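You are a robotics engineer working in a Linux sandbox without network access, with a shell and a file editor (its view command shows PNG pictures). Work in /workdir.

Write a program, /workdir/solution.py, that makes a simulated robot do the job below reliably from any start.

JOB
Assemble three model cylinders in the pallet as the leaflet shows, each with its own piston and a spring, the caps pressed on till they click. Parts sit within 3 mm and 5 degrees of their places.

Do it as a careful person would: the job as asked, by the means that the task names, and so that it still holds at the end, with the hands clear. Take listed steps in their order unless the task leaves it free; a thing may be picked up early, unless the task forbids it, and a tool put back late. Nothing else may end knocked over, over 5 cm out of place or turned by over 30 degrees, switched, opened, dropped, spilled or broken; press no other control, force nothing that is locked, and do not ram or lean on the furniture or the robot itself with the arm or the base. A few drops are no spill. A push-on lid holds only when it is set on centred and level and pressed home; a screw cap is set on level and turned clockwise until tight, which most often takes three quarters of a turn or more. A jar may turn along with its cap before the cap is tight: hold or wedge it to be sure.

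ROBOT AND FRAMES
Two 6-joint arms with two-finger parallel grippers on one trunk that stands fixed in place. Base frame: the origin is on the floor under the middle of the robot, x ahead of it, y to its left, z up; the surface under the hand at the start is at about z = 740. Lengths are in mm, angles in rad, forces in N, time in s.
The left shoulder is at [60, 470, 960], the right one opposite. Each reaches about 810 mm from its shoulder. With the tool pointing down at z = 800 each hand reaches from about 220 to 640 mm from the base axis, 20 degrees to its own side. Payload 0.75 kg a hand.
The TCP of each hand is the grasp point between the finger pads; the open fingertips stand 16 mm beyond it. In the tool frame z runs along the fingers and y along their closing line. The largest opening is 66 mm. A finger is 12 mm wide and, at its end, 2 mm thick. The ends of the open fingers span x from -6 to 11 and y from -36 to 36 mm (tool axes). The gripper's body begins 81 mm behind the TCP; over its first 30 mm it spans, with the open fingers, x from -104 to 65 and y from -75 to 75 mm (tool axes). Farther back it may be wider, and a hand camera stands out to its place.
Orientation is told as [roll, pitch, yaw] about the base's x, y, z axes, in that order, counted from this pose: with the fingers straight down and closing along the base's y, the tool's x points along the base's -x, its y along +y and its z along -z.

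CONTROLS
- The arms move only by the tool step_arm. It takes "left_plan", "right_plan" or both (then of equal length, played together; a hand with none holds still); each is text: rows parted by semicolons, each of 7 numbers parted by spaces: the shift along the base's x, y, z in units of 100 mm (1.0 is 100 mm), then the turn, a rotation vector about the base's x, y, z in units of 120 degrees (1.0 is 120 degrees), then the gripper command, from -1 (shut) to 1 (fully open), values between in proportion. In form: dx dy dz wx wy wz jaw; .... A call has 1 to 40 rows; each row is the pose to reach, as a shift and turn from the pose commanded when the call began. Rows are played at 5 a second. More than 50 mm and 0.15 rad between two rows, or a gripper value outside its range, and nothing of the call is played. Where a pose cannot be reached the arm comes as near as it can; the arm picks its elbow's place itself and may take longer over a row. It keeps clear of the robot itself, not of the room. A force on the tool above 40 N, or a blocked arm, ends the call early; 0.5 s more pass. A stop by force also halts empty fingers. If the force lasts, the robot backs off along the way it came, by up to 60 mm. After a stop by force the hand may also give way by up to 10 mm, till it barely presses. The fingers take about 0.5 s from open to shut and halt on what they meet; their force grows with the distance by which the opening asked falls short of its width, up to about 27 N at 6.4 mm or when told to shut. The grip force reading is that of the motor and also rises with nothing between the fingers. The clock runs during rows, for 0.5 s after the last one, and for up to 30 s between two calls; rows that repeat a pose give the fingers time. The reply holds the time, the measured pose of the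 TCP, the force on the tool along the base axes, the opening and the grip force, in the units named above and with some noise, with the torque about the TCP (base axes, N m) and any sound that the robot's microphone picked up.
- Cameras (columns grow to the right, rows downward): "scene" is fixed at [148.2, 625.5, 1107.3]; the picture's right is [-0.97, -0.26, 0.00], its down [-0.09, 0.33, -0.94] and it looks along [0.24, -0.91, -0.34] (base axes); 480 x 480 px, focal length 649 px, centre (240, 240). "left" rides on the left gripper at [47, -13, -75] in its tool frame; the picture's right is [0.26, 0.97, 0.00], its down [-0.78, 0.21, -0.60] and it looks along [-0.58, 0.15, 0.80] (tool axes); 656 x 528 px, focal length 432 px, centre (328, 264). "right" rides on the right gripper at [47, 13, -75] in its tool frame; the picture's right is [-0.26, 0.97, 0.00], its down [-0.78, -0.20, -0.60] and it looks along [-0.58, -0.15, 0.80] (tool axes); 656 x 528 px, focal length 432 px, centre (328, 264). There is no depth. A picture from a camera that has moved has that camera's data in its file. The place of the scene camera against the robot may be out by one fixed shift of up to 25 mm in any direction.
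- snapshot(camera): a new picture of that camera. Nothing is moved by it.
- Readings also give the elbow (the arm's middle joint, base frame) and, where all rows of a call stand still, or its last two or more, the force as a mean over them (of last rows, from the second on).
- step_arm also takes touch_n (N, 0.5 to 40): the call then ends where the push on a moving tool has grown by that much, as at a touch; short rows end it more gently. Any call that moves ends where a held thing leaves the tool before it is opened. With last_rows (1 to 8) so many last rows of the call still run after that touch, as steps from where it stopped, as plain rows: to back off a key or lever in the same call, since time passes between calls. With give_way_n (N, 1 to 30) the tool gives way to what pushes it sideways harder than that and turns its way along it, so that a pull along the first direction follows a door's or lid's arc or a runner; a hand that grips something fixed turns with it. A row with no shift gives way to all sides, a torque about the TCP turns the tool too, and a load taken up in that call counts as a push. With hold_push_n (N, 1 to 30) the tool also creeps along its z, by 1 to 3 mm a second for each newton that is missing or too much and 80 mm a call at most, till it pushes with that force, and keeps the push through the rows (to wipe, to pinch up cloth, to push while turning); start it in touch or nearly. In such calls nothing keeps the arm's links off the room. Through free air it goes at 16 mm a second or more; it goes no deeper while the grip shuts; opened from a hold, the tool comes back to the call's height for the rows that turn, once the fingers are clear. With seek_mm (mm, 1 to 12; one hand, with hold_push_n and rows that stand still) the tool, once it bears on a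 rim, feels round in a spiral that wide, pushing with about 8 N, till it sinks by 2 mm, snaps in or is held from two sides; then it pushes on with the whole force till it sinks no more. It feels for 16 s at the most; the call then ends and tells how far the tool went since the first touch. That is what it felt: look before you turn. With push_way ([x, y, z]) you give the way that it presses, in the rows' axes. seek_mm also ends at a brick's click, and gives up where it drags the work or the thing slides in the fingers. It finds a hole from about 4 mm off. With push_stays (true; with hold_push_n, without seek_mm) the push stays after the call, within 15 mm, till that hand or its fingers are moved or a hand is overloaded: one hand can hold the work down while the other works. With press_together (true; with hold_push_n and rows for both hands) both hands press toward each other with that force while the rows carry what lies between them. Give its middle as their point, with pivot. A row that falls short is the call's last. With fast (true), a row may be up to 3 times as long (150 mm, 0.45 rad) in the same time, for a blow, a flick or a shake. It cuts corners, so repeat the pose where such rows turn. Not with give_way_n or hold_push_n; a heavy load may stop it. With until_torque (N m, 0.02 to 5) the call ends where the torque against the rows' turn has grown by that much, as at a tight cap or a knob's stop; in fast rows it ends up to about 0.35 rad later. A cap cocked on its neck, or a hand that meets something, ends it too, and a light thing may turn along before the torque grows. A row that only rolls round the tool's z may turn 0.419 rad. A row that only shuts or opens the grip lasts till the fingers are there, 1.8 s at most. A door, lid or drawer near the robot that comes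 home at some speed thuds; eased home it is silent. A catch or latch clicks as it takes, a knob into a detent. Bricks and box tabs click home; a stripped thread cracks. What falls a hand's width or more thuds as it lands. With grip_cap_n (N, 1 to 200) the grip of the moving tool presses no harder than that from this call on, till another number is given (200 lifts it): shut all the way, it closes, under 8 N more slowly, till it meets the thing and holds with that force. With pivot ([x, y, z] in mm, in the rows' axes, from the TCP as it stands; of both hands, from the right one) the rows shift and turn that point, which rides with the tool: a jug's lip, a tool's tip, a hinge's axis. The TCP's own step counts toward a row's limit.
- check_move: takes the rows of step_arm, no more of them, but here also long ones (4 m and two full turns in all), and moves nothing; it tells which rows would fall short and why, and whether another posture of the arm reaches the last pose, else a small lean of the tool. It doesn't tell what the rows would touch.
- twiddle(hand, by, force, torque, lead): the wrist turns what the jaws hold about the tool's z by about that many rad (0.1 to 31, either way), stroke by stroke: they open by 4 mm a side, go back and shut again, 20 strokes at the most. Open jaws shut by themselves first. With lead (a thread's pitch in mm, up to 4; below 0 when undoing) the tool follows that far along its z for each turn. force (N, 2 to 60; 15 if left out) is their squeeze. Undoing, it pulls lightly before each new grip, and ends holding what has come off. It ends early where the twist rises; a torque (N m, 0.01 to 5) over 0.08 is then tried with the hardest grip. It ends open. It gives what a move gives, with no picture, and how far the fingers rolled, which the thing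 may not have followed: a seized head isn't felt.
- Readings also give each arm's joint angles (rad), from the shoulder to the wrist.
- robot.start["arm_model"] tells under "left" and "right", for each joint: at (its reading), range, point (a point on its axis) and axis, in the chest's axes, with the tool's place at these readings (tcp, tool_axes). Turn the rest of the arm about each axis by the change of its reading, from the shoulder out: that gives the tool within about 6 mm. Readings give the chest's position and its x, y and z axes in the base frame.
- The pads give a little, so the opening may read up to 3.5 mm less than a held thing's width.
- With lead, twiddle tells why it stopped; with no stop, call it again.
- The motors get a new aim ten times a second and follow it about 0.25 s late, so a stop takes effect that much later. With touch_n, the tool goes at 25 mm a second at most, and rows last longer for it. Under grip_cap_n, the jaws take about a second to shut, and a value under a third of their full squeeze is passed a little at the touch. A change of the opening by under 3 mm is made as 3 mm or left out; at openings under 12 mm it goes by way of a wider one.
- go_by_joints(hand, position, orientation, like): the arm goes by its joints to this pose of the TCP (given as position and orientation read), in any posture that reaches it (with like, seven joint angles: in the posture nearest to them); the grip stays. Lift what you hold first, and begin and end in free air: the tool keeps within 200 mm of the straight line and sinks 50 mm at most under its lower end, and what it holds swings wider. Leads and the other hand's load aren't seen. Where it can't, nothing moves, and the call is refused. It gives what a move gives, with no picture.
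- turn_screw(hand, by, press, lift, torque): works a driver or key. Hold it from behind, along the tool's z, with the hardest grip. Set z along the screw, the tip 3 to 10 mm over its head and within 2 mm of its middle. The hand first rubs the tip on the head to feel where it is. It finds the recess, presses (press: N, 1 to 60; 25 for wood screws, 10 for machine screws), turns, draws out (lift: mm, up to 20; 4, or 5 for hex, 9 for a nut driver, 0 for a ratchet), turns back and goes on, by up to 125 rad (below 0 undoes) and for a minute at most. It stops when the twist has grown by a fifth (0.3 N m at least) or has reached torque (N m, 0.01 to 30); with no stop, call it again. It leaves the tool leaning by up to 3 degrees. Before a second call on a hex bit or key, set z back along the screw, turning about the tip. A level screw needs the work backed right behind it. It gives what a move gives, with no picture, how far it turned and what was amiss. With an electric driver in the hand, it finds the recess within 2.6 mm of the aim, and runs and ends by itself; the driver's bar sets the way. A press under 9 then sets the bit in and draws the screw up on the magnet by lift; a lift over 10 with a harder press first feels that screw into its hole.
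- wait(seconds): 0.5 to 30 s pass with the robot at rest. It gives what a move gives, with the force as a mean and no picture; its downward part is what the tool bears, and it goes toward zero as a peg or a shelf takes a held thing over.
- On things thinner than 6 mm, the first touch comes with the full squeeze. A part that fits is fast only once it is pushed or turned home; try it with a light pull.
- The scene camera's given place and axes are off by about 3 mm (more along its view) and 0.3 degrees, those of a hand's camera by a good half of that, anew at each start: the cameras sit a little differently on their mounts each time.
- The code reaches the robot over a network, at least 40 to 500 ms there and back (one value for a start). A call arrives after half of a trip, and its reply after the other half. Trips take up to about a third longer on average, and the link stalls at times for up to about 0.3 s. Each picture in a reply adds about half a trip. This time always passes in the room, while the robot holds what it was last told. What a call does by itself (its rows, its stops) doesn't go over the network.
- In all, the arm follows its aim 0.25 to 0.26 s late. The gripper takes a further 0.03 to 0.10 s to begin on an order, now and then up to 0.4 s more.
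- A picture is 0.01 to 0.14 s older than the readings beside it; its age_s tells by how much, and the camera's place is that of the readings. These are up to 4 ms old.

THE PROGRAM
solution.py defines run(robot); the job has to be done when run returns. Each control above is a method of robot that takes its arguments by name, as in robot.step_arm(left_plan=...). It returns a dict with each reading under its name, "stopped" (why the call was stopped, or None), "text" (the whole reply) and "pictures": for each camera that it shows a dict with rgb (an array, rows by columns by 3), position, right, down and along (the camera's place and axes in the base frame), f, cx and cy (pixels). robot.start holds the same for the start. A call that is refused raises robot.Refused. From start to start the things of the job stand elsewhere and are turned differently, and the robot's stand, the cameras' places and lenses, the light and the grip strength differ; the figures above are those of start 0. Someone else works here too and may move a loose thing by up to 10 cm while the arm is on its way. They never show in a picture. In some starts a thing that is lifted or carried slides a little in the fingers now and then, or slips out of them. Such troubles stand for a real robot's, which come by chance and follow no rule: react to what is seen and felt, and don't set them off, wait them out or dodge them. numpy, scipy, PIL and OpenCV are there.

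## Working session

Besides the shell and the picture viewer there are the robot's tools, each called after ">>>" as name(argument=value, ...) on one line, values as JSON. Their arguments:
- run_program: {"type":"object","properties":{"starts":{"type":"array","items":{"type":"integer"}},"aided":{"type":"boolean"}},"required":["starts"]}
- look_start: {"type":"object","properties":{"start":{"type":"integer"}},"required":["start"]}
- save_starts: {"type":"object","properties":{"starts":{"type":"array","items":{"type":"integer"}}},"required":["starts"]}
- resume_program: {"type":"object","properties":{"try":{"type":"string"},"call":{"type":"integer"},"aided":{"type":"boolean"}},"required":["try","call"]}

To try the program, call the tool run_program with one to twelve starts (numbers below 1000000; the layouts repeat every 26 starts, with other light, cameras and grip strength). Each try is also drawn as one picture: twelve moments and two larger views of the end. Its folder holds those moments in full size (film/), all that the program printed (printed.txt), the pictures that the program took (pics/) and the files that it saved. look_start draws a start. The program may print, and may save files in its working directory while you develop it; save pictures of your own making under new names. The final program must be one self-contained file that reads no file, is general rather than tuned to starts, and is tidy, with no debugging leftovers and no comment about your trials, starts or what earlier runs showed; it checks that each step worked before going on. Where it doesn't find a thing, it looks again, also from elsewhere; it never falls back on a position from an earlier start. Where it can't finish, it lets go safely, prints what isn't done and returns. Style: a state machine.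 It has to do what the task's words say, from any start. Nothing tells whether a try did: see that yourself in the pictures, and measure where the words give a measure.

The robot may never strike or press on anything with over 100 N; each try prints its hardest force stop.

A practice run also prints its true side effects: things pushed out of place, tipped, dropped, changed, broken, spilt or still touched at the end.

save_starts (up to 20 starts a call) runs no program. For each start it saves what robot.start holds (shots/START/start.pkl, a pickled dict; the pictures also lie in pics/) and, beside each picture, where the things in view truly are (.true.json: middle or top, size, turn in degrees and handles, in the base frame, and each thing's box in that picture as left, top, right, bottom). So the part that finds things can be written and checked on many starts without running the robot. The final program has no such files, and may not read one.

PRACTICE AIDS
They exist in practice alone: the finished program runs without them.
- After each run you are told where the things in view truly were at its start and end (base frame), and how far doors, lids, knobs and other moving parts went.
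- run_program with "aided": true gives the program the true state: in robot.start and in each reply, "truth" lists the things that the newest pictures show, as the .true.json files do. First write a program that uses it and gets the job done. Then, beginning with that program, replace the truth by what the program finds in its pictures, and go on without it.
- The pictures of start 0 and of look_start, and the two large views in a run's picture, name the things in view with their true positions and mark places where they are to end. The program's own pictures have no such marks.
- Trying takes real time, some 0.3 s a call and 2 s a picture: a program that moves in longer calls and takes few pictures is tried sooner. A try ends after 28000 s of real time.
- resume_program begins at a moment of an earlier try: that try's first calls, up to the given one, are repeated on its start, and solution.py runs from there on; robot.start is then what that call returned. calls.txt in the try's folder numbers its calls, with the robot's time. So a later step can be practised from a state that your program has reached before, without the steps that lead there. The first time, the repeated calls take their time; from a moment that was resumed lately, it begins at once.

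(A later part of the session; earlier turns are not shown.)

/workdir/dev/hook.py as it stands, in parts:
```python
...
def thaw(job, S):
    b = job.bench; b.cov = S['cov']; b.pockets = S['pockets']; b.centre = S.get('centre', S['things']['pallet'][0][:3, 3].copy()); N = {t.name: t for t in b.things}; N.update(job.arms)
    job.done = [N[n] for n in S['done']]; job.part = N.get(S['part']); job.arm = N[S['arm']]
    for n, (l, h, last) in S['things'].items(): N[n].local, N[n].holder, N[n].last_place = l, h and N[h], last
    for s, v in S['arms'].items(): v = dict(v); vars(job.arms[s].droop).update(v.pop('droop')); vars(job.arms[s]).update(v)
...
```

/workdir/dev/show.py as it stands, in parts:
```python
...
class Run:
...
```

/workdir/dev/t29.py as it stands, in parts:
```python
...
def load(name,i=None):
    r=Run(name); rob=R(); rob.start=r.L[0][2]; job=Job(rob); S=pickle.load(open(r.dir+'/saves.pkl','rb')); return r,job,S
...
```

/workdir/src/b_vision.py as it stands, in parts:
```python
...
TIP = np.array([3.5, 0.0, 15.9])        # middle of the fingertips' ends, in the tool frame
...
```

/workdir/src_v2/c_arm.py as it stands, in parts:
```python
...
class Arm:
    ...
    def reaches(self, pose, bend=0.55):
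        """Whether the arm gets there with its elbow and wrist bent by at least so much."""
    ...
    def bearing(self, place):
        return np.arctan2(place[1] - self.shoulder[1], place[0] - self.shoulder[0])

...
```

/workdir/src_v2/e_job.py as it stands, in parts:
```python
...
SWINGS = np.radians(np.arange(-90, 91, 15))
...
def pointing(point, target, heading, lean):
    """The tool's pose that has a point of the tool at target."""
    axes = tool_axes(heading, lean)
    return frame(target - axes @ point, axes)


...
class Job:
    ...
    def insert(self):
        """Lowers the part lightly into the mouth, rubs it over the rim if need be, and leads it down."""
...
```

```bash
cd /workdir && cat dev/hook.py dev/x5.py dev/ev.py dev/ed.py dev/t29.py dev/show.py; cat dev/build.sh; ls runs | tail -30
```

```text
# ================================================================ development hook
import pickle, time, traceback, os
np.set_printoptions(suppress=True, precision=2, linewidth=220)
LOG, LOOKS, SAVES = [], [], {}
OUT = open('log.txt', 'w')
def say(*a): print(*a, file=OUT, flush=True)
def shout(*a): say(*a); print(*a)
class Spy:
    def __init__(s, robot):
        s.r = robot; s.start = robot.start; s.Refused = robot.Refused; LOG.append(('start', {}, dict(robot.start))); s.t = 0; s.truth = None
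    def __getattr__(s, n):
        def f(**k):
            r = getattr(s.r, n)(**k); r = dict(r)
            if 'pictures' in r and r['pictures']:
                keep = dict(r, pictures={c: {a: b for a, b in p.items() if a != 'rgb'} for c, p in r['pictures'].items()})
            else: keep = r
            LOG.append((n, k, keep)); s.t = r.get('t', s.t)
            if r.get('stopped') or r.get('heard'): (say if r.get('heard') == 'snap' and not r.get('stopped') else shout)('   !! #%d' % (len(LOG) - 1), r.get('stopped'), r.get('heard'))
            return r
        return f
def hooked(robot, body):
    spy = Spy(robot); job = Job(spy); scores = {}
    refine, fit, look, play, ease, push, recon, setback = Bench.refine, World.fit, Bench.look, Arm.play, Arm.ease, Arm.push, Bench.reconsider, Job.setback
    rec = []
    def refine2(s, picture, camera, thing, pose, reach):
        r = refine(s, picture, camera, thing, pose, reach); scores[thing.name] = r[1]; rec.append(r[1]); return r
    agreed = {}
    def record(s, arm):
        LOOKS.append(dict(i=max(i for i, c in enumerate(LOG) if c[0] == 'snapshot'), side=arm.side, cam=arm.camera(), mount=arm.mount, gap=arm.gap, tool=arm.pose(), error=arm.error.copy(), state=job.now, part=job.part and job.part.name,
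                          poses={t.name: t.pose() for t in s.known()}, held=[t.name for t in s.known() if t.held()], scores=dict(scores), agreed=dict(agreed)))
    def fit2(s, picture, arm, guesses, span=4.0):
        r = fit(s, picture, arm, guesses, span); agreed.update({t.name: v for t, v in r.items()}); record(s, arm)
        return r
    def where():
        p = job.part
        return ' off' + str((p.place() - job.seat(0)).round(1)) + ' sl%.1f' % slant(p.pose()) if p.holder is not None and not job.takers else ''
    def look2(s, arm):
        scores.clear(); agreed.clear(); before = job.part is not None and job.part.local is not None and job.part.local.copy()
        r = look(s, arm); p = job.part; txt = ''
        if p is not None and p.local is not None:
            h = job.hosts[p]
            txt = 'part s%.2f a%.2f host s%.2f a%.2f' % (scores.get(p.name, -1), agreed.get(p.name, -1), scores.get(h.name, -1), agreed.get(h.name, -1))
            d = twist_between(before, p.local); txt += ' d' + str(np.r_[d[:3], np.degrees(d[3:5])].round(1)) + where()
        say('   look #%d %s n%d gap %.1f %s' % (len(LOG) - 1, arm.side[0], len(r[1]), arm.gap, txt))
        return r
    def recon2(s, picture, arm, part, shifts, turns):
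        before = part.local.copy(); rec.clear(); r = recon(s, picture, arm, part, shifts, turns); d = twist_between(before, part.local); scores[part.name] = r; record(s, arm)
        if np.abs(d).max() > 1e-9: say('   MOVED #%d %s %s %.2f->%.2f d%s%s' % (len(LOG) - 1, job.now, part.name, rec[0], rec[1], np.r_[d[:3], np.degrees(d[3:5])].round(1), where()))
        else: say('   same %.2f %.2f' % (rec[0], rec[1]))
        return r
    def play2(s, path, **k):
        q0 = s.q
        try: play(s, path, **k)
        finally: LOG[-1][2].update(q0=q0, q=s.q, cmd=s.command, side=s.side, last=path[-1], peak=path[-2] if len(path) > 1 else None, goal=s.goal, pose=s.pose(), kind=traceback.extract_stack()[-2].name)
    def ease2(s, *a):
        ease(s, *a)
        say('   ease #%d err' % (len(LOG) - 1), (s.pose()[:3, 3] - s.goal[:3, 3]).round(1), 'F%.0f' % s.force, where() if job.part.held() else '')
    travel = Arm.travel
    def travel2(s, *a, **k):
        travel(s, *a, **k)
        if k.get('stride') == 1.2: say('   glide #%d err' % (len(LOG) - 1), (s.pose()[:3, 3] - s.goal[:3, 3]).round(1), 'F%.0f' % s.force, where() if job.part.held() else '')
    Arm.travel = travel2
    fallen = Bench.find_fallen
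    def fallen2(s, arm, part, *a, **k):
        t0 = time.process_time(); n = len(LOOKS); r = fallen(s, arm, part, *a, **k); del LOOKS[n:]; record(s, arm)
        T = [(t['centre'], t['tilt']) for t in LOG[LOOKS[-1]['i']][2].get('truth', []) if part.shape.kind in t['name'] and (t['tilt'] > 3 or r and level_distance(np.array(t['centre']), part.middle()) < 20)]
        say('   FALLEN #%d %s %.0fs' % (len(LOG) - 1, job.now, time.process_time() - t0), r and (part.middle().round().tolist(), round(slant(part.pose()))), T)
        return r
    Bench.find_fallen = fallen2
    down = Job.setting_down
    def down2(s):
        t0 = time.process_time(); r = down(s); p = r @ s.part.local
        say('   down %.1fs lam %.0f tool %.0f head %.0f tilt %.0f at' % (time.process_time() - t0, np.degrees(lean_in(s.part.local)), 180 - slant(r), np.degrees(np.arctan2(-r[0, 1], r[1, 1])), slant(p)), p[:3, 3].round(), 'low %.0f' % (p[2, 3] + s.part.shape.lowest(p[2, 2]))); return r
    Job.setting_down = down2
    def push2(s, force):
        push(s, force); say('   push #%d %.0f F%.1f toe' % (len(LOG) - 1, force, s.force), (carry(s.pose(), TOE) - job.seat(0)).round(1))
    def setback2(s, reason):
        if reason != 'it is out of reach': say('   SETBACK #%d %s %s: %s' % (len(LOG) - 1, job.now, job.part.name, reason))
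        setback(s, reason)
    Bench.refine, World.fit, Bench.look, Arm.play, Arm.ease, Arm.push, Bench.reconsider, Job.setback = refine2, fit2, look2, play2, ease2, push2, recon2, setback2
    job.now = None
    for name in STATES:
        def wrap(name, f):
            def g(*a):
                job.now = name
                say('%s #%d t=%.0f %s' % (name, len(LOG) - 1, spy.t, (job.part.name if job.part else '') if name == 'plan' else
                      '%s lean %.0f open %.0f aside %s sl%.0f' % (job.arm.side, np.degrees(job.lean), job.opening, job.takers and len(job.takers), slant(job.part.pose())) if name == 'approach' else ''))
                if name in ('choose', 'plan', 'miss', 'recover'): SAVES[len(LOG) - 1] = freeze(job)
                return f(*a)
            return g
        if hasattr(job, name): setattr(job, name, wrap(name, getattr(job, name)))
    try: body(job, spy)
    except Exception: shout(traceback.format_exc())
    finally:
        say(';'.join('%s %s' % (t.name, t.place().round(1)) for t in job.bench.known())); print('calls %d t %.0f cpu %.0f' % (len(LOG), spy.t, time.process_time()), {k: open('log.txt').read().count(k) for k in ('SETBACK', 'MOVED', 'FALLEN', 'set_down')})
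        pickle.dump(LOG, open('log.pkl', 'wb')); pickle.dump(LOOKS, open('looks.pkl', 'wb')); pickle.dump(SAVES, open('saves.pkl', 'wb'))
def freeze(job):
    b = job.bench; import copy
    return copy.deepcopy(dict(cov=b.cov, pockets=b.pockets, centre=b.centre, done=[p.name for p in job.done], part=job.part and job.part.name, arm=job.arm.side, state=job.now,
                things={t.name: (t.local, t.holder and (t.holder.side if t.held() else t.holder.name), t.last_place) for t in b.things},
                arms={s: {k: vars(v) if k == 'droop' else v for k, v in vars(a).items() if k not in ('robot', 'world')} for s, a in job.arms.items()}))
def thaw(job, S):
    b = job.bench; b.cov = S['cov']; b.pockets = S['pockets']; b.centre = S.get('centre', S['things']['pallet'][0][:3, 3].copy()); N = {t.name: t for t in b.things}; N.update(job.arms)
    job.done = [N[n] for n in S['done']]; job.part = N.get(S['part']); job.arm = N[S['arm']]
    for n, (l, h, last) in S['things'].items(): N[n].local, N[n].holder, N[n].last_place = l, h and N[h], last
    for s, v in S['arms'].items(): v = dict(v); vars(job.arms[s].droop).update(v.pop('droop')); vars(job.arms[s]).update(v)
STATES = 'survey find_pallet choose miss hunt examine plan approach pick lift bring put_aside set_down align insert release verify press recover give_up finish'.split()
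def run(robot):
    hooked(robot, lambda job, spy: job.run())
def run(robot):
    global MOST_SETBACKS
    MOST_SETBACKS = 14
    def body(job, spy):
        seed = int(abs(robot.start['left_position'][0]) * 10 + abs(robot.start['right_position'][1]) * 1000) + SALT
        rng = np.random.default_rng(seed); b = job.bench
        todo = {p for parts, n in zip((b.bodies, b.pistons, b.springs, b.caps), COUNTS) for p in rng.permutation(parts)[:n]}
        play = Arm.play; count = [0]
        def play2(arm, path):
            part = job.part
            if job.now != 'bring' or part not in todo or arm is not job.arm or len(path) < 8: return play(arm, path)
            todo.discard(part); count[0] = 0
            k = int(rng.integers(1, len(path) - 2))
            cmds = [arm.commanding(q) for q in path[:k + 3]]
            scale = np.array([100] * 3 + [np.radians(120)] * 3); jaw = min(1, 2 * (handling(part).width + 12) / WIDE - 1)
            if k > 30: arm.send(cmds[:k - 20]); cmds = cmds[k - 20:]; k = 20
            rows = [np.r_[twist_between(arm.command, c) / scale, -1 if i < k else jaw] for i, c in enumerate(cmds)]
            try: arm.read(spy.step_arm(**{arm.side + '_plan': '; '.join(' '.join('%.6f' % v for v in r) for r in rows)}))
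            except spy.Refused: todo.add(part); return play(arm, path)
            arm.command = cmds[-1]; arm.take_bearings(); arm.grip(0)
            say('DROP #%d %s row %d/%d at' % (len(LOG) - 1, part.name, k, len(path)), (part.place() - b.centre).round())
            raise Interrupted('test')
        Arm.play = play2
        fallen = Bench.find_fallen
        def fallen3(s, *a, **k):
            count[0] += 1
            if count[0] > LIMIT:
                count[0] = 0; todo.difference_update({p for p in todo if p.shape.kind == job.part.shape.kind}); raise Unfinished('test limit')
            return fallen(s, *a, **k)
        Bench.find_fallen = fallen3
        job.run()
    hooked(robot, body)
SALT, LIMIT, COUNTS = 0, 20, (1, 2, 3, 3)
import sys,re
run=sys.argv[1]; lo=int(sys.argv[2]) if len(sys.argv)>2 else 0; hi=int(sys.argv[3]) if len(sys.argv)>3 else 10**9
full=len(sys.argv)>4
n=0; cur=0
for l in open('/workdir/runs/%s/log.txt'%run):
    m=re.search(r'#(\d+)',l)
    if m: cur=int(m.group(1))
    if not lo<=cur<=hi: continue
    if not full and not re.search(r'DROP|FALLEN|SETBACK|MOVED|!! |^approach|^set_down|  down |Traceback|Error',l): continue
    if 'never where' in l or "None snap" in l: continue
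    if 'FALLEN' in l and 'False' in l and 'hunt' in l: n+=1; continue
    if l.count(';')>5: continue
    l=l.strip().replace(' of the','').replace(' cylinder','').replace('.0,',',').replace('.0]',']').replace('FALLEN','F').replace(', ',',')
    print(('(%d) '%n if n else '')+l[:150]); n=0
def edit(f,pairs):
    f=f if '/' in f else '/workdir/src/'+f
    s=open(f).read()
    for a,b in pairs:
        assert s.count(a)==1,(f,a,s.count(a))
        s=s.replace(a,b)
    open(f,'w').write(s)
def swap(f,start,end,new):
    f=f if '/' in f else '/workdir/src/'+f
    s=open(f).read(); assert s.count(start)==1,(start,s.count(start)); i=s.index(start); j=len(s) if end is None else s.index(end,i+1)
    open(f,'w').write(s[:i]+new+s[j:])
"""offline planning from saved states"""
from show import *
src=open('/workdir/dev/hook.py').read(); exec(src[src.index('def freeze'):src.index('STATES =')])
class R: pass
def load(name,i=None):
    r=Run(name); rob=R(); rob.start=r.L[0][2]; job=Job(rob); S=pickle.load(open(r.dir+'/saves.pkl','rb')); return r,job,S
if __name__=='__main__':
  for name in ('012_start10','012_start14','012_start21','010_start5'):
    r,job,S=load(name); print(name); log=open(r.dir+'/log.txt').read().split('\n')
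    for l in log:
        if l.startswith('approach'):
            i=int(l.split()[1][1:]); thaw(job,S[i]); job.setbacks=0; t0=time.time()
            if 556<i and name=='012_start10': break
            job.plan(); job.find_grip(.5); g=job.gripping(job.spin,job.lean)[0]; txt=''
            if job.takers:
                job.bench.put(job.part,job.arm.pose()@np.linalg.inv(g)@job.part.pose(),HELD,job.arm); p=job.setting_down()@job.part.local; txt=p[:3,3].round(),round(slant(p))
            new='%s lean %.0f'%(job.arm.side,np.degrees(job.lean)); old=' '.join(l.split()[3:])
            if not old.startswith(new) or job.takers or 'None' not in old: print('  ',job.part.name,'|',old,'|',new,txt,'%.1fs'%(time.time()-t0))
"""show.py run cols half px idx... : crops round the current part (or whole picture if half=0); idx may end in r for raw"""
import sys; sys.path.insert(0,'/workdir/dev')
from lib import *
class Run:
    def __init__(s,name):
        s.dir=glob.glob('/workdir/runs/%s*'%name)[0]; s.L=pickle.load(open(s.dir+'/log.pkl','rb')); s.looks={k['i']:k for k in pickle.load(open(s.dir+'/looks.pkl','rb'))}
        s.files=sorted(glob.glob(s.dir+'/pics/*.png')); s.files=[f for f in s.files if not f.split('/')[-1].startswith('000_')]
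        s.files.sort(key=lambda f:int(f.split('/')[-1].split('_')[0]))
        s.snaps=[i for i,c in enumerate(s.L) if c[0]=='snapshot']; s.files=s.files[-len(s.snaps):]
    def rgb(s,i): return cv2.imread(s.files[s.snaps.index(i)])[:,:,::-1].copy()
    def shot(s,i): return dict(list(s.L[i][2]['pictures'].values())[0],rgb=s.rgb(i))
    def setup(s,i):
        k=s.looks[i]; b=Bench(); pic=Picture(s.shot(i)); pic.hide_fingers(k['mount'],k['gap'])
        for t in b.things:
            if t.name in k['poses']: b.put(t,k['poses'][t.name],RESTING)
        return k,b,pic
    def crop(s,i,half,px,raw=False,name=None,gamma=1.0):
        k,b,pic=s.setup(i); cam=k['cam']; N={t.name:t for t in b.things}
        if half:
            t=N[name or k['part']]; c=t.place()+UP*t.shape.height/2; d=carry_back(cam,c)[2]; u=pic.project(cam,c)[0]; z=px/(2*half*pic.f/d); M=np.array([[z,0,px/2-z*u[0]],[0,z,px/2-z*u[1]]]); size=(px,px)
        else: z=px/656; M=np.array([[z,0,0],[0,z,0]]); size=(px,int(528*z))
        im=cv2.warpAffine(np.uint8(255*(s.rgb(i)/255)**gamma),M,size,flags=cv2.INTER_CUBIC)
        for t in [] if raw else b.known():
            cv=b.outline(pic,cam,t.shape,t.pose(),b.others(t),4.0); u,zz=pic.project(cam,carry(t.pose(),cv[:,:3])); u=u[(pic.pick(pic.free,u)>0)&(zz>20)]
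            for p in u@M[:,:2].T+M[:,2]: cv2.circle(im,(int(p[0]*16),int(p[1]*16)),12,(255,255,0) if t.name==k['part'] else (0,255,0),-1,cv2.LINE_AA,4)
        cv2.putText(im,'%d %s'%(i,k['state']),(3,14),0,.45,(255,0,255)); return im
if __name__=='__main__':
    r=Run(sys.argv[1]); sheet([r.crop(int(a.rstrip('r')),float(sys.argv[3]),int(sys.argv[4]),a.endswith('r'),gamma=.8) for a in sys.argv[5:]],int(sys.argv[2]))
#!/bin/bash
# build.sh [extra files]: solution.py = src + extras
cd /workdir && cat src/*.py "$@" > solution.py && python3 -c "import ast;ast.parse(open('solution.py').read())" && wc -l solution.py
009_start10
009_start3
009_start9
010_start10
010_start14
010_start5
011_start10
011_start14
011_start21
011_start3
012_start10
012_start14
012_start2
012_start21
013_start12
013_start7
014_start0
014_start1
015_start1
016_start11
016_start4
017_start6
018_start13
018_start8
019_start15
019_start16
019_start17
019_start18
019_start19
019_start20
```

```bash
cd /workdir && python3 dev/ev.py 019_start16 | cut -c1-170 | head -90; cat dev/lib.py
```

```text
approach #24 t=88 left lean 15 open 52 aside None sl0
approach #50 t=187 right lean 28 open 52 aside None sl0
!! #63 stopped in row 5 (right hand): the held thing left the tool; the commanded pose is now the measured one None
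SETBACK #65 recover silver body: the hand was stopped again and again
F #69 hunt 14s ([402,105,758],0) [([404,103,757],0)]
F #71 examine 13s ([402,106,758],0) [([404,103,757],0)]
approach #71 t=286 right lean 24 open 52 aside None sl0
approach #95 t=400 left lean 10 open 52 aside 2 sl0
set_down #107 t=452
down 0.0s lam 9 tool 9 head -52 tilt 0 at [390.  53. 745.] low 745
down 0.0s lam 9 tool 9 head -52 tilt 0 at [390.  53. 745.] low 745
approach #116 t=480 right lean 10 open 52 aside None sl0
approach #141 t=580 right lean 10 open 20 aside None sl0
approach #164 t=665 right lean 15 open 20 aside None sl0
approach #186 t=746 left lean 15 open 20 aside None sl0
approach #211 t=838 right lean 10 open 28 aside None sl0
approach #235 t=930 right lean 10 open 28 aside None sl0
approach #255 t=996 right lean 10 open 28 aside None sl0
!! #265 stopped in row 21 (right hand): the held thing left the tool; the commanded pose is now the measured one None
SETBACK #267 recover spring red: the hand was stopped again and again
F #271 hunt 5s ([394,-317,757],62) [([286,-245,748],90)]
F #274 examine 6s False [([286,-245,748],90)]
F #276 examine 6s False [([286,-245,748],90)]
F #278 examine 6s False [([286,-245,748],90)]
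F #280 hunt 6s ([282,-246,748],90) [([286,-245,748],90)]
F #282 examine 6s ([281,-246,748],90) [([286,-245,748],90)]
approach #282 t=1117 right lean -75 open 28 aside 1 sl90
set_down #293 t=1167
down 1.9s lam -74 tool 33 head 43 tilt 88 at [ 286. -239.  747.] low 739
down 2.0s lam -74 tool 33 head 43 tilt 88 at [ 286. -239.  747.] low 739
F #304 examine 5s ([280,-242,747],41) [([285,-241,748],90)]
approach #304 t=1202 right lean 15 open 28 aside None sl41
F #306 approach 3s ([280,-243,748],92) [([285,-241,748],90)]
SETBACK #306 approach spring red: it is out fingers' reach
approach #306 t=1212 right lean -80 open 28 aside 1 sl92
!! #316 stopped in row 3 (right hand): the force on the tool passed its limit at 40 N (the readings are from after the stop); the commanded pose is no
SETBACK #318 recover spring red: the hand was stopped again and again
F #321 hunt 6s ([249,-206,751],42) [([254,-202,748],90)]
F #325 examine 5s ([249,-205,748],91) [([254,-202,748],90)]
approach #325 t=1296 right lean -90 open 28 aside 1 sl91
set_down #338 t=1359
down 1.9s lam -88 tool 30 head 51 tilt 89 at [ 254. -195.  748.] low 740
down 2.1s lam -88 tool 30 head 51 tilt 89 at [ 254. -195.  747.] low 739
F #351 examine 5s ([246,-200,748],91) [([252,-198,748],90)]
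approach #351 t=1407 right lean -90 open 28 aside 1 sl91
set_down #364 t=1470
down 2.1s lam -89 tool 30 head 51 tilt 90 at [ 251. -192.  747.] low 739
down 1.9s lam -89 tool 30 head 51 tilt 89 at [ 251. -192.  747.] low 739
F #377 examine 5s ([246,-198,748],91) [([253,-197,748],90)]
approach #377 t=1518 right lean -90 open 28 aside 1 sl91
!! #389 stopped in row 7 (right hand): the held thing left the tool; the commanded pose is now the measured one None
SETBACK #391 recover spring red: the hand was stopped again and again
F #396 hunt 4s ([224,-195,748],90) [([230,-194,748],90)]
(2) F #404 hunt 9s ([513,-385,748],90) [([230,-194,748],90)]
F #406 examine 5s False [([230,-194,748],90)]
F #408 examine 7s False [([230,-194,748],90)]
F #410 examine 5s False [([230,-194,748],90)]
(9) F #436 hunt 8s ([400,-244,758],90) []
F #438 examine 6s False []
F #440 examine 6s False []
F #442 examine 6s False []
(5) F #458 hunt 9s ([462,-526,748],90) []
F #460 examine 7s False []
F #462 examine 7s False []
F #464 examine 8s False []
(1) approach #467 t=2000 right lean 10 open 52 aside None sl0
approach #503 t=2118 right lean 10 open 52 aside None sl0
"""offline: load src modules, fake robot"""
import pickle, glob, time, sys, json
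import numpy as np, cv2
np.set_printoptions(suppress=True,precision=2,linewidth=220)
SRC=''.join(open(f).read() for f in sorted(glob.glob('/workdir/src/*.py')))
exec(compile(SRC,'SRC','exec'))
def overlay(picture,world,arm,sc=1,things=None,cam=None):
    im=cv2.resize(np.uint8(np.clip(picture.rgb,0,255)),None,fx=sc,fy=sc,interpolation=cv2.INTER_CUBIC); cam=arm.camera() if cam is None else cam
    for t in things or world.known():
        c=world.outline(picture,cam,t.shape,t.pose(),world.others(t),5.0)
        u,z=picture.project(cam,carry(t.pose(),c[:,:3])); ok=(picture.pick(picture.free,u)>0)&(z>30)
        for p in (u[ok]+.5)*sc-.5: cv2.circle(im,(int(p[0]*16),int(p[1]*16)),10,(255,255,0),-1,cv2.LINE_AA,4)
    return im
def sheet(ims,cols,out='/tmp/v/m.png'):
    ims=list(ims)
    while len(ims)%cols: ims.append(ims[0]*0)
    cv2.imwrite(out,np.vstack([np.hstack(ims[i:i+cols]) for i in range(0,len(ims),cols)])[:,:,::-1])
```

```bash
cd /workdir && python3 dev/ev.py 019_start20 | cut -c1-170 | head -50; grep -n -B12 -A6 "MOVED.*verify" runs/019_start20/log.txt | cut -c1-170 | head -60
```

```text
approach #20 t=69 left lean 10 open 52 aside None sl0
approach #43 t=150 left lean 28 open 52 aside None sl0
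approach #65 t=222 left lean 15 open 52 aside None sl0
approach #86 t=295 left lean 15 open 20 aside None sl0
MOVED #108 verify piston black 0.69->0.87 d[  4.4  -4.7  -2.1 -10.9 -10.1] off[ 4.3 -4.9  0. ] sl14.9
SETBACK #108 verify piston black: it would not sit in its place
approach #108 t=370 left lean 28 open 20 aside None sl0
approach #131 t=462 left lean 10 open 20 aside None sl0
approach #154 t=538 right lean 10 open 28 aside None sl0
approach #175 t=603 right lean 10 open 28 aside None sl0
!! #187 stopped in row 24 (right hand): the held thing left the tool; the commanded pose is now the measured one None
SETBACK #189 recover spring red: the hand was stopped again and again
F #192 hunt 5s ([344,-84,750],0) [([349,-82,746],0)]
F #194 examine 4s ([345,-83,750],0) [([349,-82,746],0)]
approach #194 t=668 right lean 10 open 28 aside None sl0
SETBACK #211 insert spring red: it would not go in
approach #225 t=774 right lean 10 open 52 aside None sl0
SETBACK #244 verify cap red: it would not sit in its place
approach #244 t=830 left lean 10 open 52 aside None sl1
approach #278 t=930 right lean 10 open 52 aside None sl0
93-bring #97 t=337 
94-   look #99 l n3 gap 6.5 part s0.58 a0.86 host s0.77 a0.82 d[-0.   0.  -0.1 -0.3 -0.3] off[-2.1 -0.7 51.3] sl0.7
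95-   same 0.55 0.57
96-align #99 t=344 
97-   look #102 l n4 gap 6.5 part s0.68 a0.72 host s0.76 a0.76 d[ 0.1  0.  -0.1 -0.1 -0.1] off[ 0.  -0.8 27.9] sl0.3
98-   same 0.68 0.63
99-insert #102 t=354 
100-   glide #103 err [-0.3  0.2  1.5] F2  off[-0.2  0.2 17.3] sl0.2
101-   ease #104 err [-0.1 -1.4  3. ] F1  off[-0.  -1.5 17.5] sl0.3
102-release #104 t=364 
103-verify #107 t=370 
104-   look #108 l n7 gap 65.6 part s0.79 a1.00 host s0.76 a0.86 d[-0.1 -0.3  0.1  0.1 -0. ] off[-0.1 -0.3  2.1] sl0.0
105:   MOVED #108 verify piston of the black cylinder 0.69->0.87 d[  4.4  -4.7  -2.1 -10.9 -10.1] off[ 4.3 -4.9  0. ] sl14.9
106-   SETBACK #108 verify piston of the black cylinder: it would not sit in its place
107-plan #108 t=370 piston of the black cylinder
108-give_up #108 t=370 
109-choose #108 t=370 
110-plan #108 t=370 piston of the silver cylinder
111-approach #108 t=370 left lean 28 open 20 aside None sl0
```

```bash
cd /workdir && python3 dev/ev.py 019_start16 280 345 full | cut -c1-170; python3 - <<'E'
import sys; sys.path.insert(0,'dev')
from show import *
r=Run('019_start16')
for i in list(range(285,293))+list(range(307,319)):
    n,k,rep=r.L[i]
    if n=='step_arm':
        T=[t for t in rep.get('truth',[]) if 'spring' in t['name'] and t['tilt']>30]
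        print(i,rep.get('kind'),np.array(rep['right_position']),np.array(rep['right_force']),rep['right_finger_gap'], rep['pose'][:3,3] if 'pose' in rep else '', rep['goal'][:3,3] if 'goal' in rep else '', len(k['right_plan'].split(';')))
E
```

```text
look #280 r n9 gap 65.5
F #280 hunt 6s ([282,-246,748],90) [([286,-245,748],90)]
examine #280 t=1107
look #282 r n6 gap 65.5
F #282 examine 6s ([281,-246,748],90) [([286,-245,748],90)]
plan #282 t=1117 spring red
approach #282 t=1117 right lean -75 open 28 aside 1 sl90
look #284 r n7 gap 65.5 part s0.70 a0.79 host s0.74 a0.79 d[ 0.2 -0.1 -0.   0.1 -0.1]
pick #284 t=1128
look #287 r n4 gap 27.4 part s0.79 a0.73 host s-1.00 a-1.00 d[-0.  -0.  -0.1 -0.1  0.1]
ease #288 err [ 1.8 -0.6  1.9] F4
lift #291 t=1165
look #293 r n4 gap 14.8 part s0.96 a0.71 host s-1.00 a-1.00 d[ 0.6 -0.2  0.3  0.1  0.8]
same 0.97 0.78
set_down #293 t=1167
down 1.9s lam -74 tool 33 head 43 tilt 88 at [ 286. -239.  747.] low 739
look #295 r n5 gap 14.8 part s0.97 a0.70 host s-1.00 a-1.00 d[-0.  -0.   0.1  0.   0.2]
same 0.99 0.78
down 2.0s lam -74 tool 33 head 43 tilt 88 at [ 286. -239.  747.] low 739
ease #298 err [-0.8  1.2  1.8] F2
look #302 r n6 gap 65.8 part s0.40 a0.47 host s0.81 a0.88 d[ 1.6 -1.1 -0.   0.   0. ]
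examine #302 t=1197
look #304 r n6 gap 65.8
F #304 examine 5s ([280,-242,747],41) [([285,-241,748],90)]
plan #304 t=1202 spring red
approach #304 t=1202 right lean 15 open 28 aside None sl41
look #306 r n5 gap 65.8 part s0.23 a-1.00 host s-1.00 a-1.00 d[-0.1  0.1 -0.1  0.  -0. ]
F #306 approach 3s ([280,-243,748],92) [([285,-241,748],90)]
SETBACK #306 approach spring red: it is out fingers' reach
plan #306 t=1212 spring red
approach #306 t=1212 right lean -80 open 28 aside 1 sl92
look #308 r n7 gap 65.8 part s0.67 a0.65 host s0.78 a0.85 d[-0.3  0.2 -0.1  0.  -0. ]
pick #308 t=1220
look #311 r n4 gap 27.8 part s0.72 a0.65 host s-1.00 a-1.00 d[-0.3  0.3 -0.   0.1 -0.1]
ease #312 err [ 0.7 -1.8  1.8] F14
lift #315 t=1258
!! #316 stopped in row 3 (right hand): the force on the tool passed its limit at 40 N (the readings are from after the stop); the commanded pose is no
recover #316 t=1260
SETBACK #318 recover spring red: the hand was stopped again and again
plan #319 t=1267 spring red
miss #319 t=1267
hunt #319 t=1267
hunt #319 t=1267
hunt #319 t=1267
look #321 r n10 gap 66.0
F #321 hunt 6s ([249,-206,751],42) [([254,-202,748],90)]
examine #321 t=1272
look #325 l n1 gap 65.7
F #325 examine 5s ([249,-205,748],91) [([254,-202,748],90)]
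plan #325 t=1296 spring red
approach #325 t=1296 right lean -90 open 28 aside 1 sl91
look #329 r n7 gap 66.0 part s0.62 a0.61 host s0.84 a0.90 d[-0.9  0.1  0.1  0.1 -0.1]
pick #329 t=1319
look #332 r n2 gap 28.1 part s0.74 a0.62 host s-1.00 a-1.00 d[-0.   0.2 -0.1 -0.2  0.1]
ease #333 err [-0.7 -1.6  1.5] F10
lift #336 t=1357
look #338 r n1 gap 14.8 part s0.97 a0.57 host s-1.00 a-1.00 d[-1.3  0.1  0.1  0.   1.3]
same 0.97 1.00
set_down #338 t=1359
down 1.9s lam -88 tool 30 head 51 tilt 89 at [ 254. -195.  748.] low 740
look #340 r n1 gap 14.8 part s0.98 a0.71 host s-1.00 a-1.00 d[-0.1 -0.2  0.2 -0.1  0.7]
same 1.00 1.01
down 2.1s lam -88 tool 30 head 51 tilt 89 at [ 254. -195.  747.] low 739
ease #343 err [0.3 1.9 1.6] F6
285 travel [ 283.5 -266.7  773.1] [-1.1 -1.1  0. ] 27.4 [ 285.92 -264.1   777.12] [ 289.07 -261.41  778.88] 11
286 settle [ 285.5 -265.2  772.8] [ 0.8  0.1 -0.4] 27.4 [ 287.93 -262.62  776.81] [ 289.07 -261.41  778.88] 31
288 ease [ 281.1 -257.7  759.5] [-0.5 -1.2  3.3] 27.4 [ 284.12 -254.92  763.9 ] [ 282.27 -254.32  761.99] 31
289 settle [ 281.3 -258.   759.6] [ 0.4 -0.5  2.6] 27.4 [ 284.31 -255.22  763.98] [ 282.27 -254.32  761.99] 31
290 settle [ 281.3 -258.   759.5] [-0.3 -4.2  8.5] 27.1 [ 284.33 -255.22  763.87] [ 282.27 -254.32  761.99] 31
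291 None [ 280.1 -257.1  758.4] [ 0.4 -1.2  1.8] 14.8   4
292 travel [ 278.3 -255.6  781.4] [ 1.   0.2 -0.3] 14.8 [ 280.98 -252.83  785.98] [ 282.27 -254.32  786.99] 7
307 travel [ 278.4 -289.4  806.4] [0.6 0.  0.2] 65.8 [ 280.8  -286.14  810.96] [ 282.44 -286.25  811.12] 14
309 travel [ 284.9 -261.9  773.7] [ 0.3 -1.2 -1.1] 27.8 [ 286.26 -258.96  777.4 ] [ 287.35 -257.93  779.16] 11
310 settle [ 284.7 -259.9  775.1] [ 0.3  0.4 -0.2] 27.8 [ 286.07 -256.96  778.81] [ 287.35 -257.93  779.16] 31
312 ease [ 279.5 -255.1  759.5] [-2.3 -6.7 11.5] 27.3 [ 281.54 -252.    763.71] [ 280.83 -250.21  761.86] 37
313 settle [ 279.7 -254.8  759.6] [-1.5 -4.4  8.6] 27.4 [ 281.74 -251.7   763.81] [ 280.83 -250.21  761.86] 31
314 settle [ 279.8 -254.7  759.5] [-1.3 -4.   7.4] 27.4 [ 281.8  -251.61  763.7 ] [ 280.83 -250.21  761.86] 31
315 None [ 280.4 -253.3  759.4] [-1.1 -2.1  5.4] 14.5   4
316 travel [ 281.5 -252.3  762.1] [0.1 0.  0.5] 0.0 [ 283.56 -249.23  766.31] [ 283.56 -249.23  766.31] 7
317 None [ 281.4 -252.4  761.9] [0.2 0.5 1.7] 0.0   4
318 travel [ 278.8 -253.3  784. ] [-0.7 -0.1  0.4] 0.0 [ 280.56 -250.27  788.38] [ 283.56 -249.23  791.31] 7
```

```bash
cd /workdir && grep -h -A8 "held thing left" runs/01[2-9]*/log.txt | grep -E "held thing|SETBACK.*recover|FALLEN" | cut -c1-130 | head -40; python3 - <<'E'
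import sys; sys.path.insert(0,'dev')
from t29 import *
r,job,S=load('019_start16'); thaw(job,S[282]); arm=job.arms['right']
for x in (230,260,290,330,380,430,480):
    out=[]
    for lean in range(-70,90,5):
        ok=[sw for sw in SWINGS if arm.reaches(pointing(TIP,np.array([x,-240,750.]),arm.bearing([x,-240])+sw,np.radians(lean)),0.45)]
        if ok: out.append((lean,len(ok)))
    print(x,out)
E
```

```text
   !! #558 stopped in row 4 (right hand): the held thing left the tool; the commanded pose is now the measured one None
   SETBACK #560 recover cap of the black cylinder: the hand was stopped again and again
   !! #94 stopped in row 22 (right hand): the held thing left the tool; the commanded pose is now the measured one None
interrupted stopped in row 22 (right hand): the held thing left the tool; the commanded pose is now the measured one
   !! #74 stopped in row 6 (right hand): the held thing left the tool; the commanded pose is now the measured one None
   SETBACK #76 recover black body: the hand was stopped again and again
   FALLEN #80 hunt 12s ([398.0, 97.0, 757.0], 0) [([403.0, 100.0, 757.0], 0)]
   !! #63 stopped in row 5 (right hand): the held thing left the tool; the commanded pose is now the measured one None
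   SETBACK #65 recover silver body: the hand was stopped again and again
   FALLEN #69 hunt 14s ([402.0, 105.0, 758.0], 0) [([404.0, 103.0, 757.0], 0)]
   !! #265 stopped in row 21 (right hand): the held thing left the tool; the commanded pose is now the measured one None
   SETBACK #267 recover spring of the red cylinder: the hand was stopped again and again
   FALLEN #271 hunt 5s ([394.0, -317.0, 757.0], 62) [([286.0, -245.0, 748.0], 90)]
   !! #389 stopped in row 7 (right hand): the held thing left the tool; the commanded pose is now the measured one None
   SETBACK #391 recover spring of the red cylinder: the hand was stopped again and again
   !! #187 stopped in row 24 (right hand): the held thing left the tool; the commanded pose is now the measured one None
   SETBACK #189 recover spring of the red cylinder: the hand was stopped again and again
   FALLEN #192 hunt 5s ([344.0, -84.0, 750.0], 0) [([349.0, -82.0, 746.0], 0)]
230 [(-70, 13), (-65, 13), (-60, 13), (-55, 13), (-50, 13), (-45, 13), (-40, 13), (-35, 13), (-30, 13), (-25, 13), (-20, 13), (-15, 13), (-10, 13), (-5, 13), (0, 13), (5, 13), (10, 10), (15, 8), (20, 8), (25, 10), (30, 11), (35, 9), (40, 7), (45, 6), (50, 5), (55, 4), (60, 3), (65, 3), (70, 2), (75, 1), (80, 1), (85, 1)]
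260 [(-70, 10), (-65, 13), (-60, 13), (-55, 13), (-50, 13), (-45, 13), (-40, 13), (-35, 13), (-30, 13), (-25, 13), (-20, 13), (-15, 13), (-10, 13), (-5, 13), (0, 13), (5, 13), (10, 11), (15, 8), (20, 8), (25, 9), (30, 11), (35, 10), (40, 8), (45, 7), (50, 5), (55, 5), (60, 4), (65, 3), (70, 3), (75, 3), (80, 2), (85, 1)]
290 [(-70, 8), (-65, 12), (-60, 13), (-55, 13), (-50, 13), (-45, 13), (-40, 13), (-35, 13), (-30, 13), (-25, 13), (-20, 13), (-15, 13), (-10, 13), (-5, 13), (0, 13), (5, 13), (10, 13), (15, 9), (20, 8), (25, 8), (30, 11), (35, 11), (40, 9), (45, 7), (50, 7), (55, 5), (60, 5), (65, 5), (70, 3), (75, 3), (80, 3), (85, 3)]
330 [(-70, 6), (-65, 8), (-60, 10), (-55, 13), (-50, 13), (-45, 13), (-40, 13), (-35, 13), (-30, 13), (-25, 13), (-20, 13), (-15, 13), (-10, 13), (-5, 13), (0, 13), (5, 13), (10, 13), (15, 10), (20, 8), (25, 8), (30, 10), (35, 11), (40, 11), (45, 9), (50, 7), (55, 7), (60, 6), (65, 5), (70, 5), (75, 5), (80, 4), (85, 3)]
380 [(-70, 4), (-65, 5), (-60, 6), (-55, 8), (-50, 10), (-45, 13), (-40, 13), (-35, 13), (-30, 13), (-25, 13), (-20, 13), (-15, 13), (-10, 13), (-5, 13), (0, 13), (5, 13), (10, 13), (15, 13), (20, 10), (25, 10), (30, 10), (35, 11), (40, 11), (45, 11), (50, 9), (55, 9), (60, 7), (65, 7), (70, 6), (75, 5), (80, 5), (85, 3)]
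430 [(-70, 2), (-65, 2), (-60, 4), (-55, 4), (-50, 6), (-45, 8), (-40, 10), (-35, 13), (-30, 13), (-25, 13), (-20, 13), (-15, 13), (-10, 13), (-5, 13), (0, 13), (5, 13), (10, 13), (15, 13), (20, 12), (25, 10), (30, 10), (35, 10), (40, 11), (45, 11), (50, 11), (55, 9), (60, 9), (65, 8), (70, 7), (75, 7), (80, 5), (85, 4)]
480 [(-65, 2), (-60, 2), (-55, 2), (-50, 4), (-45, 4), (-40, 6), (-35, 6), (-30, 10), (-25, 13), (-20, 13), (-15, 13), (-10, 13), (-5, 13), (0, 13), (5, 13), (10, 13), (15, 13), (20, 13), (25, 10), (30, 10), (35, 10), (40, 11), (45, 11), (50, 11), (55, 11), (60, 10), (65, 9), (70, 7), (75, 7), (80, 4), (85, 3)]
```

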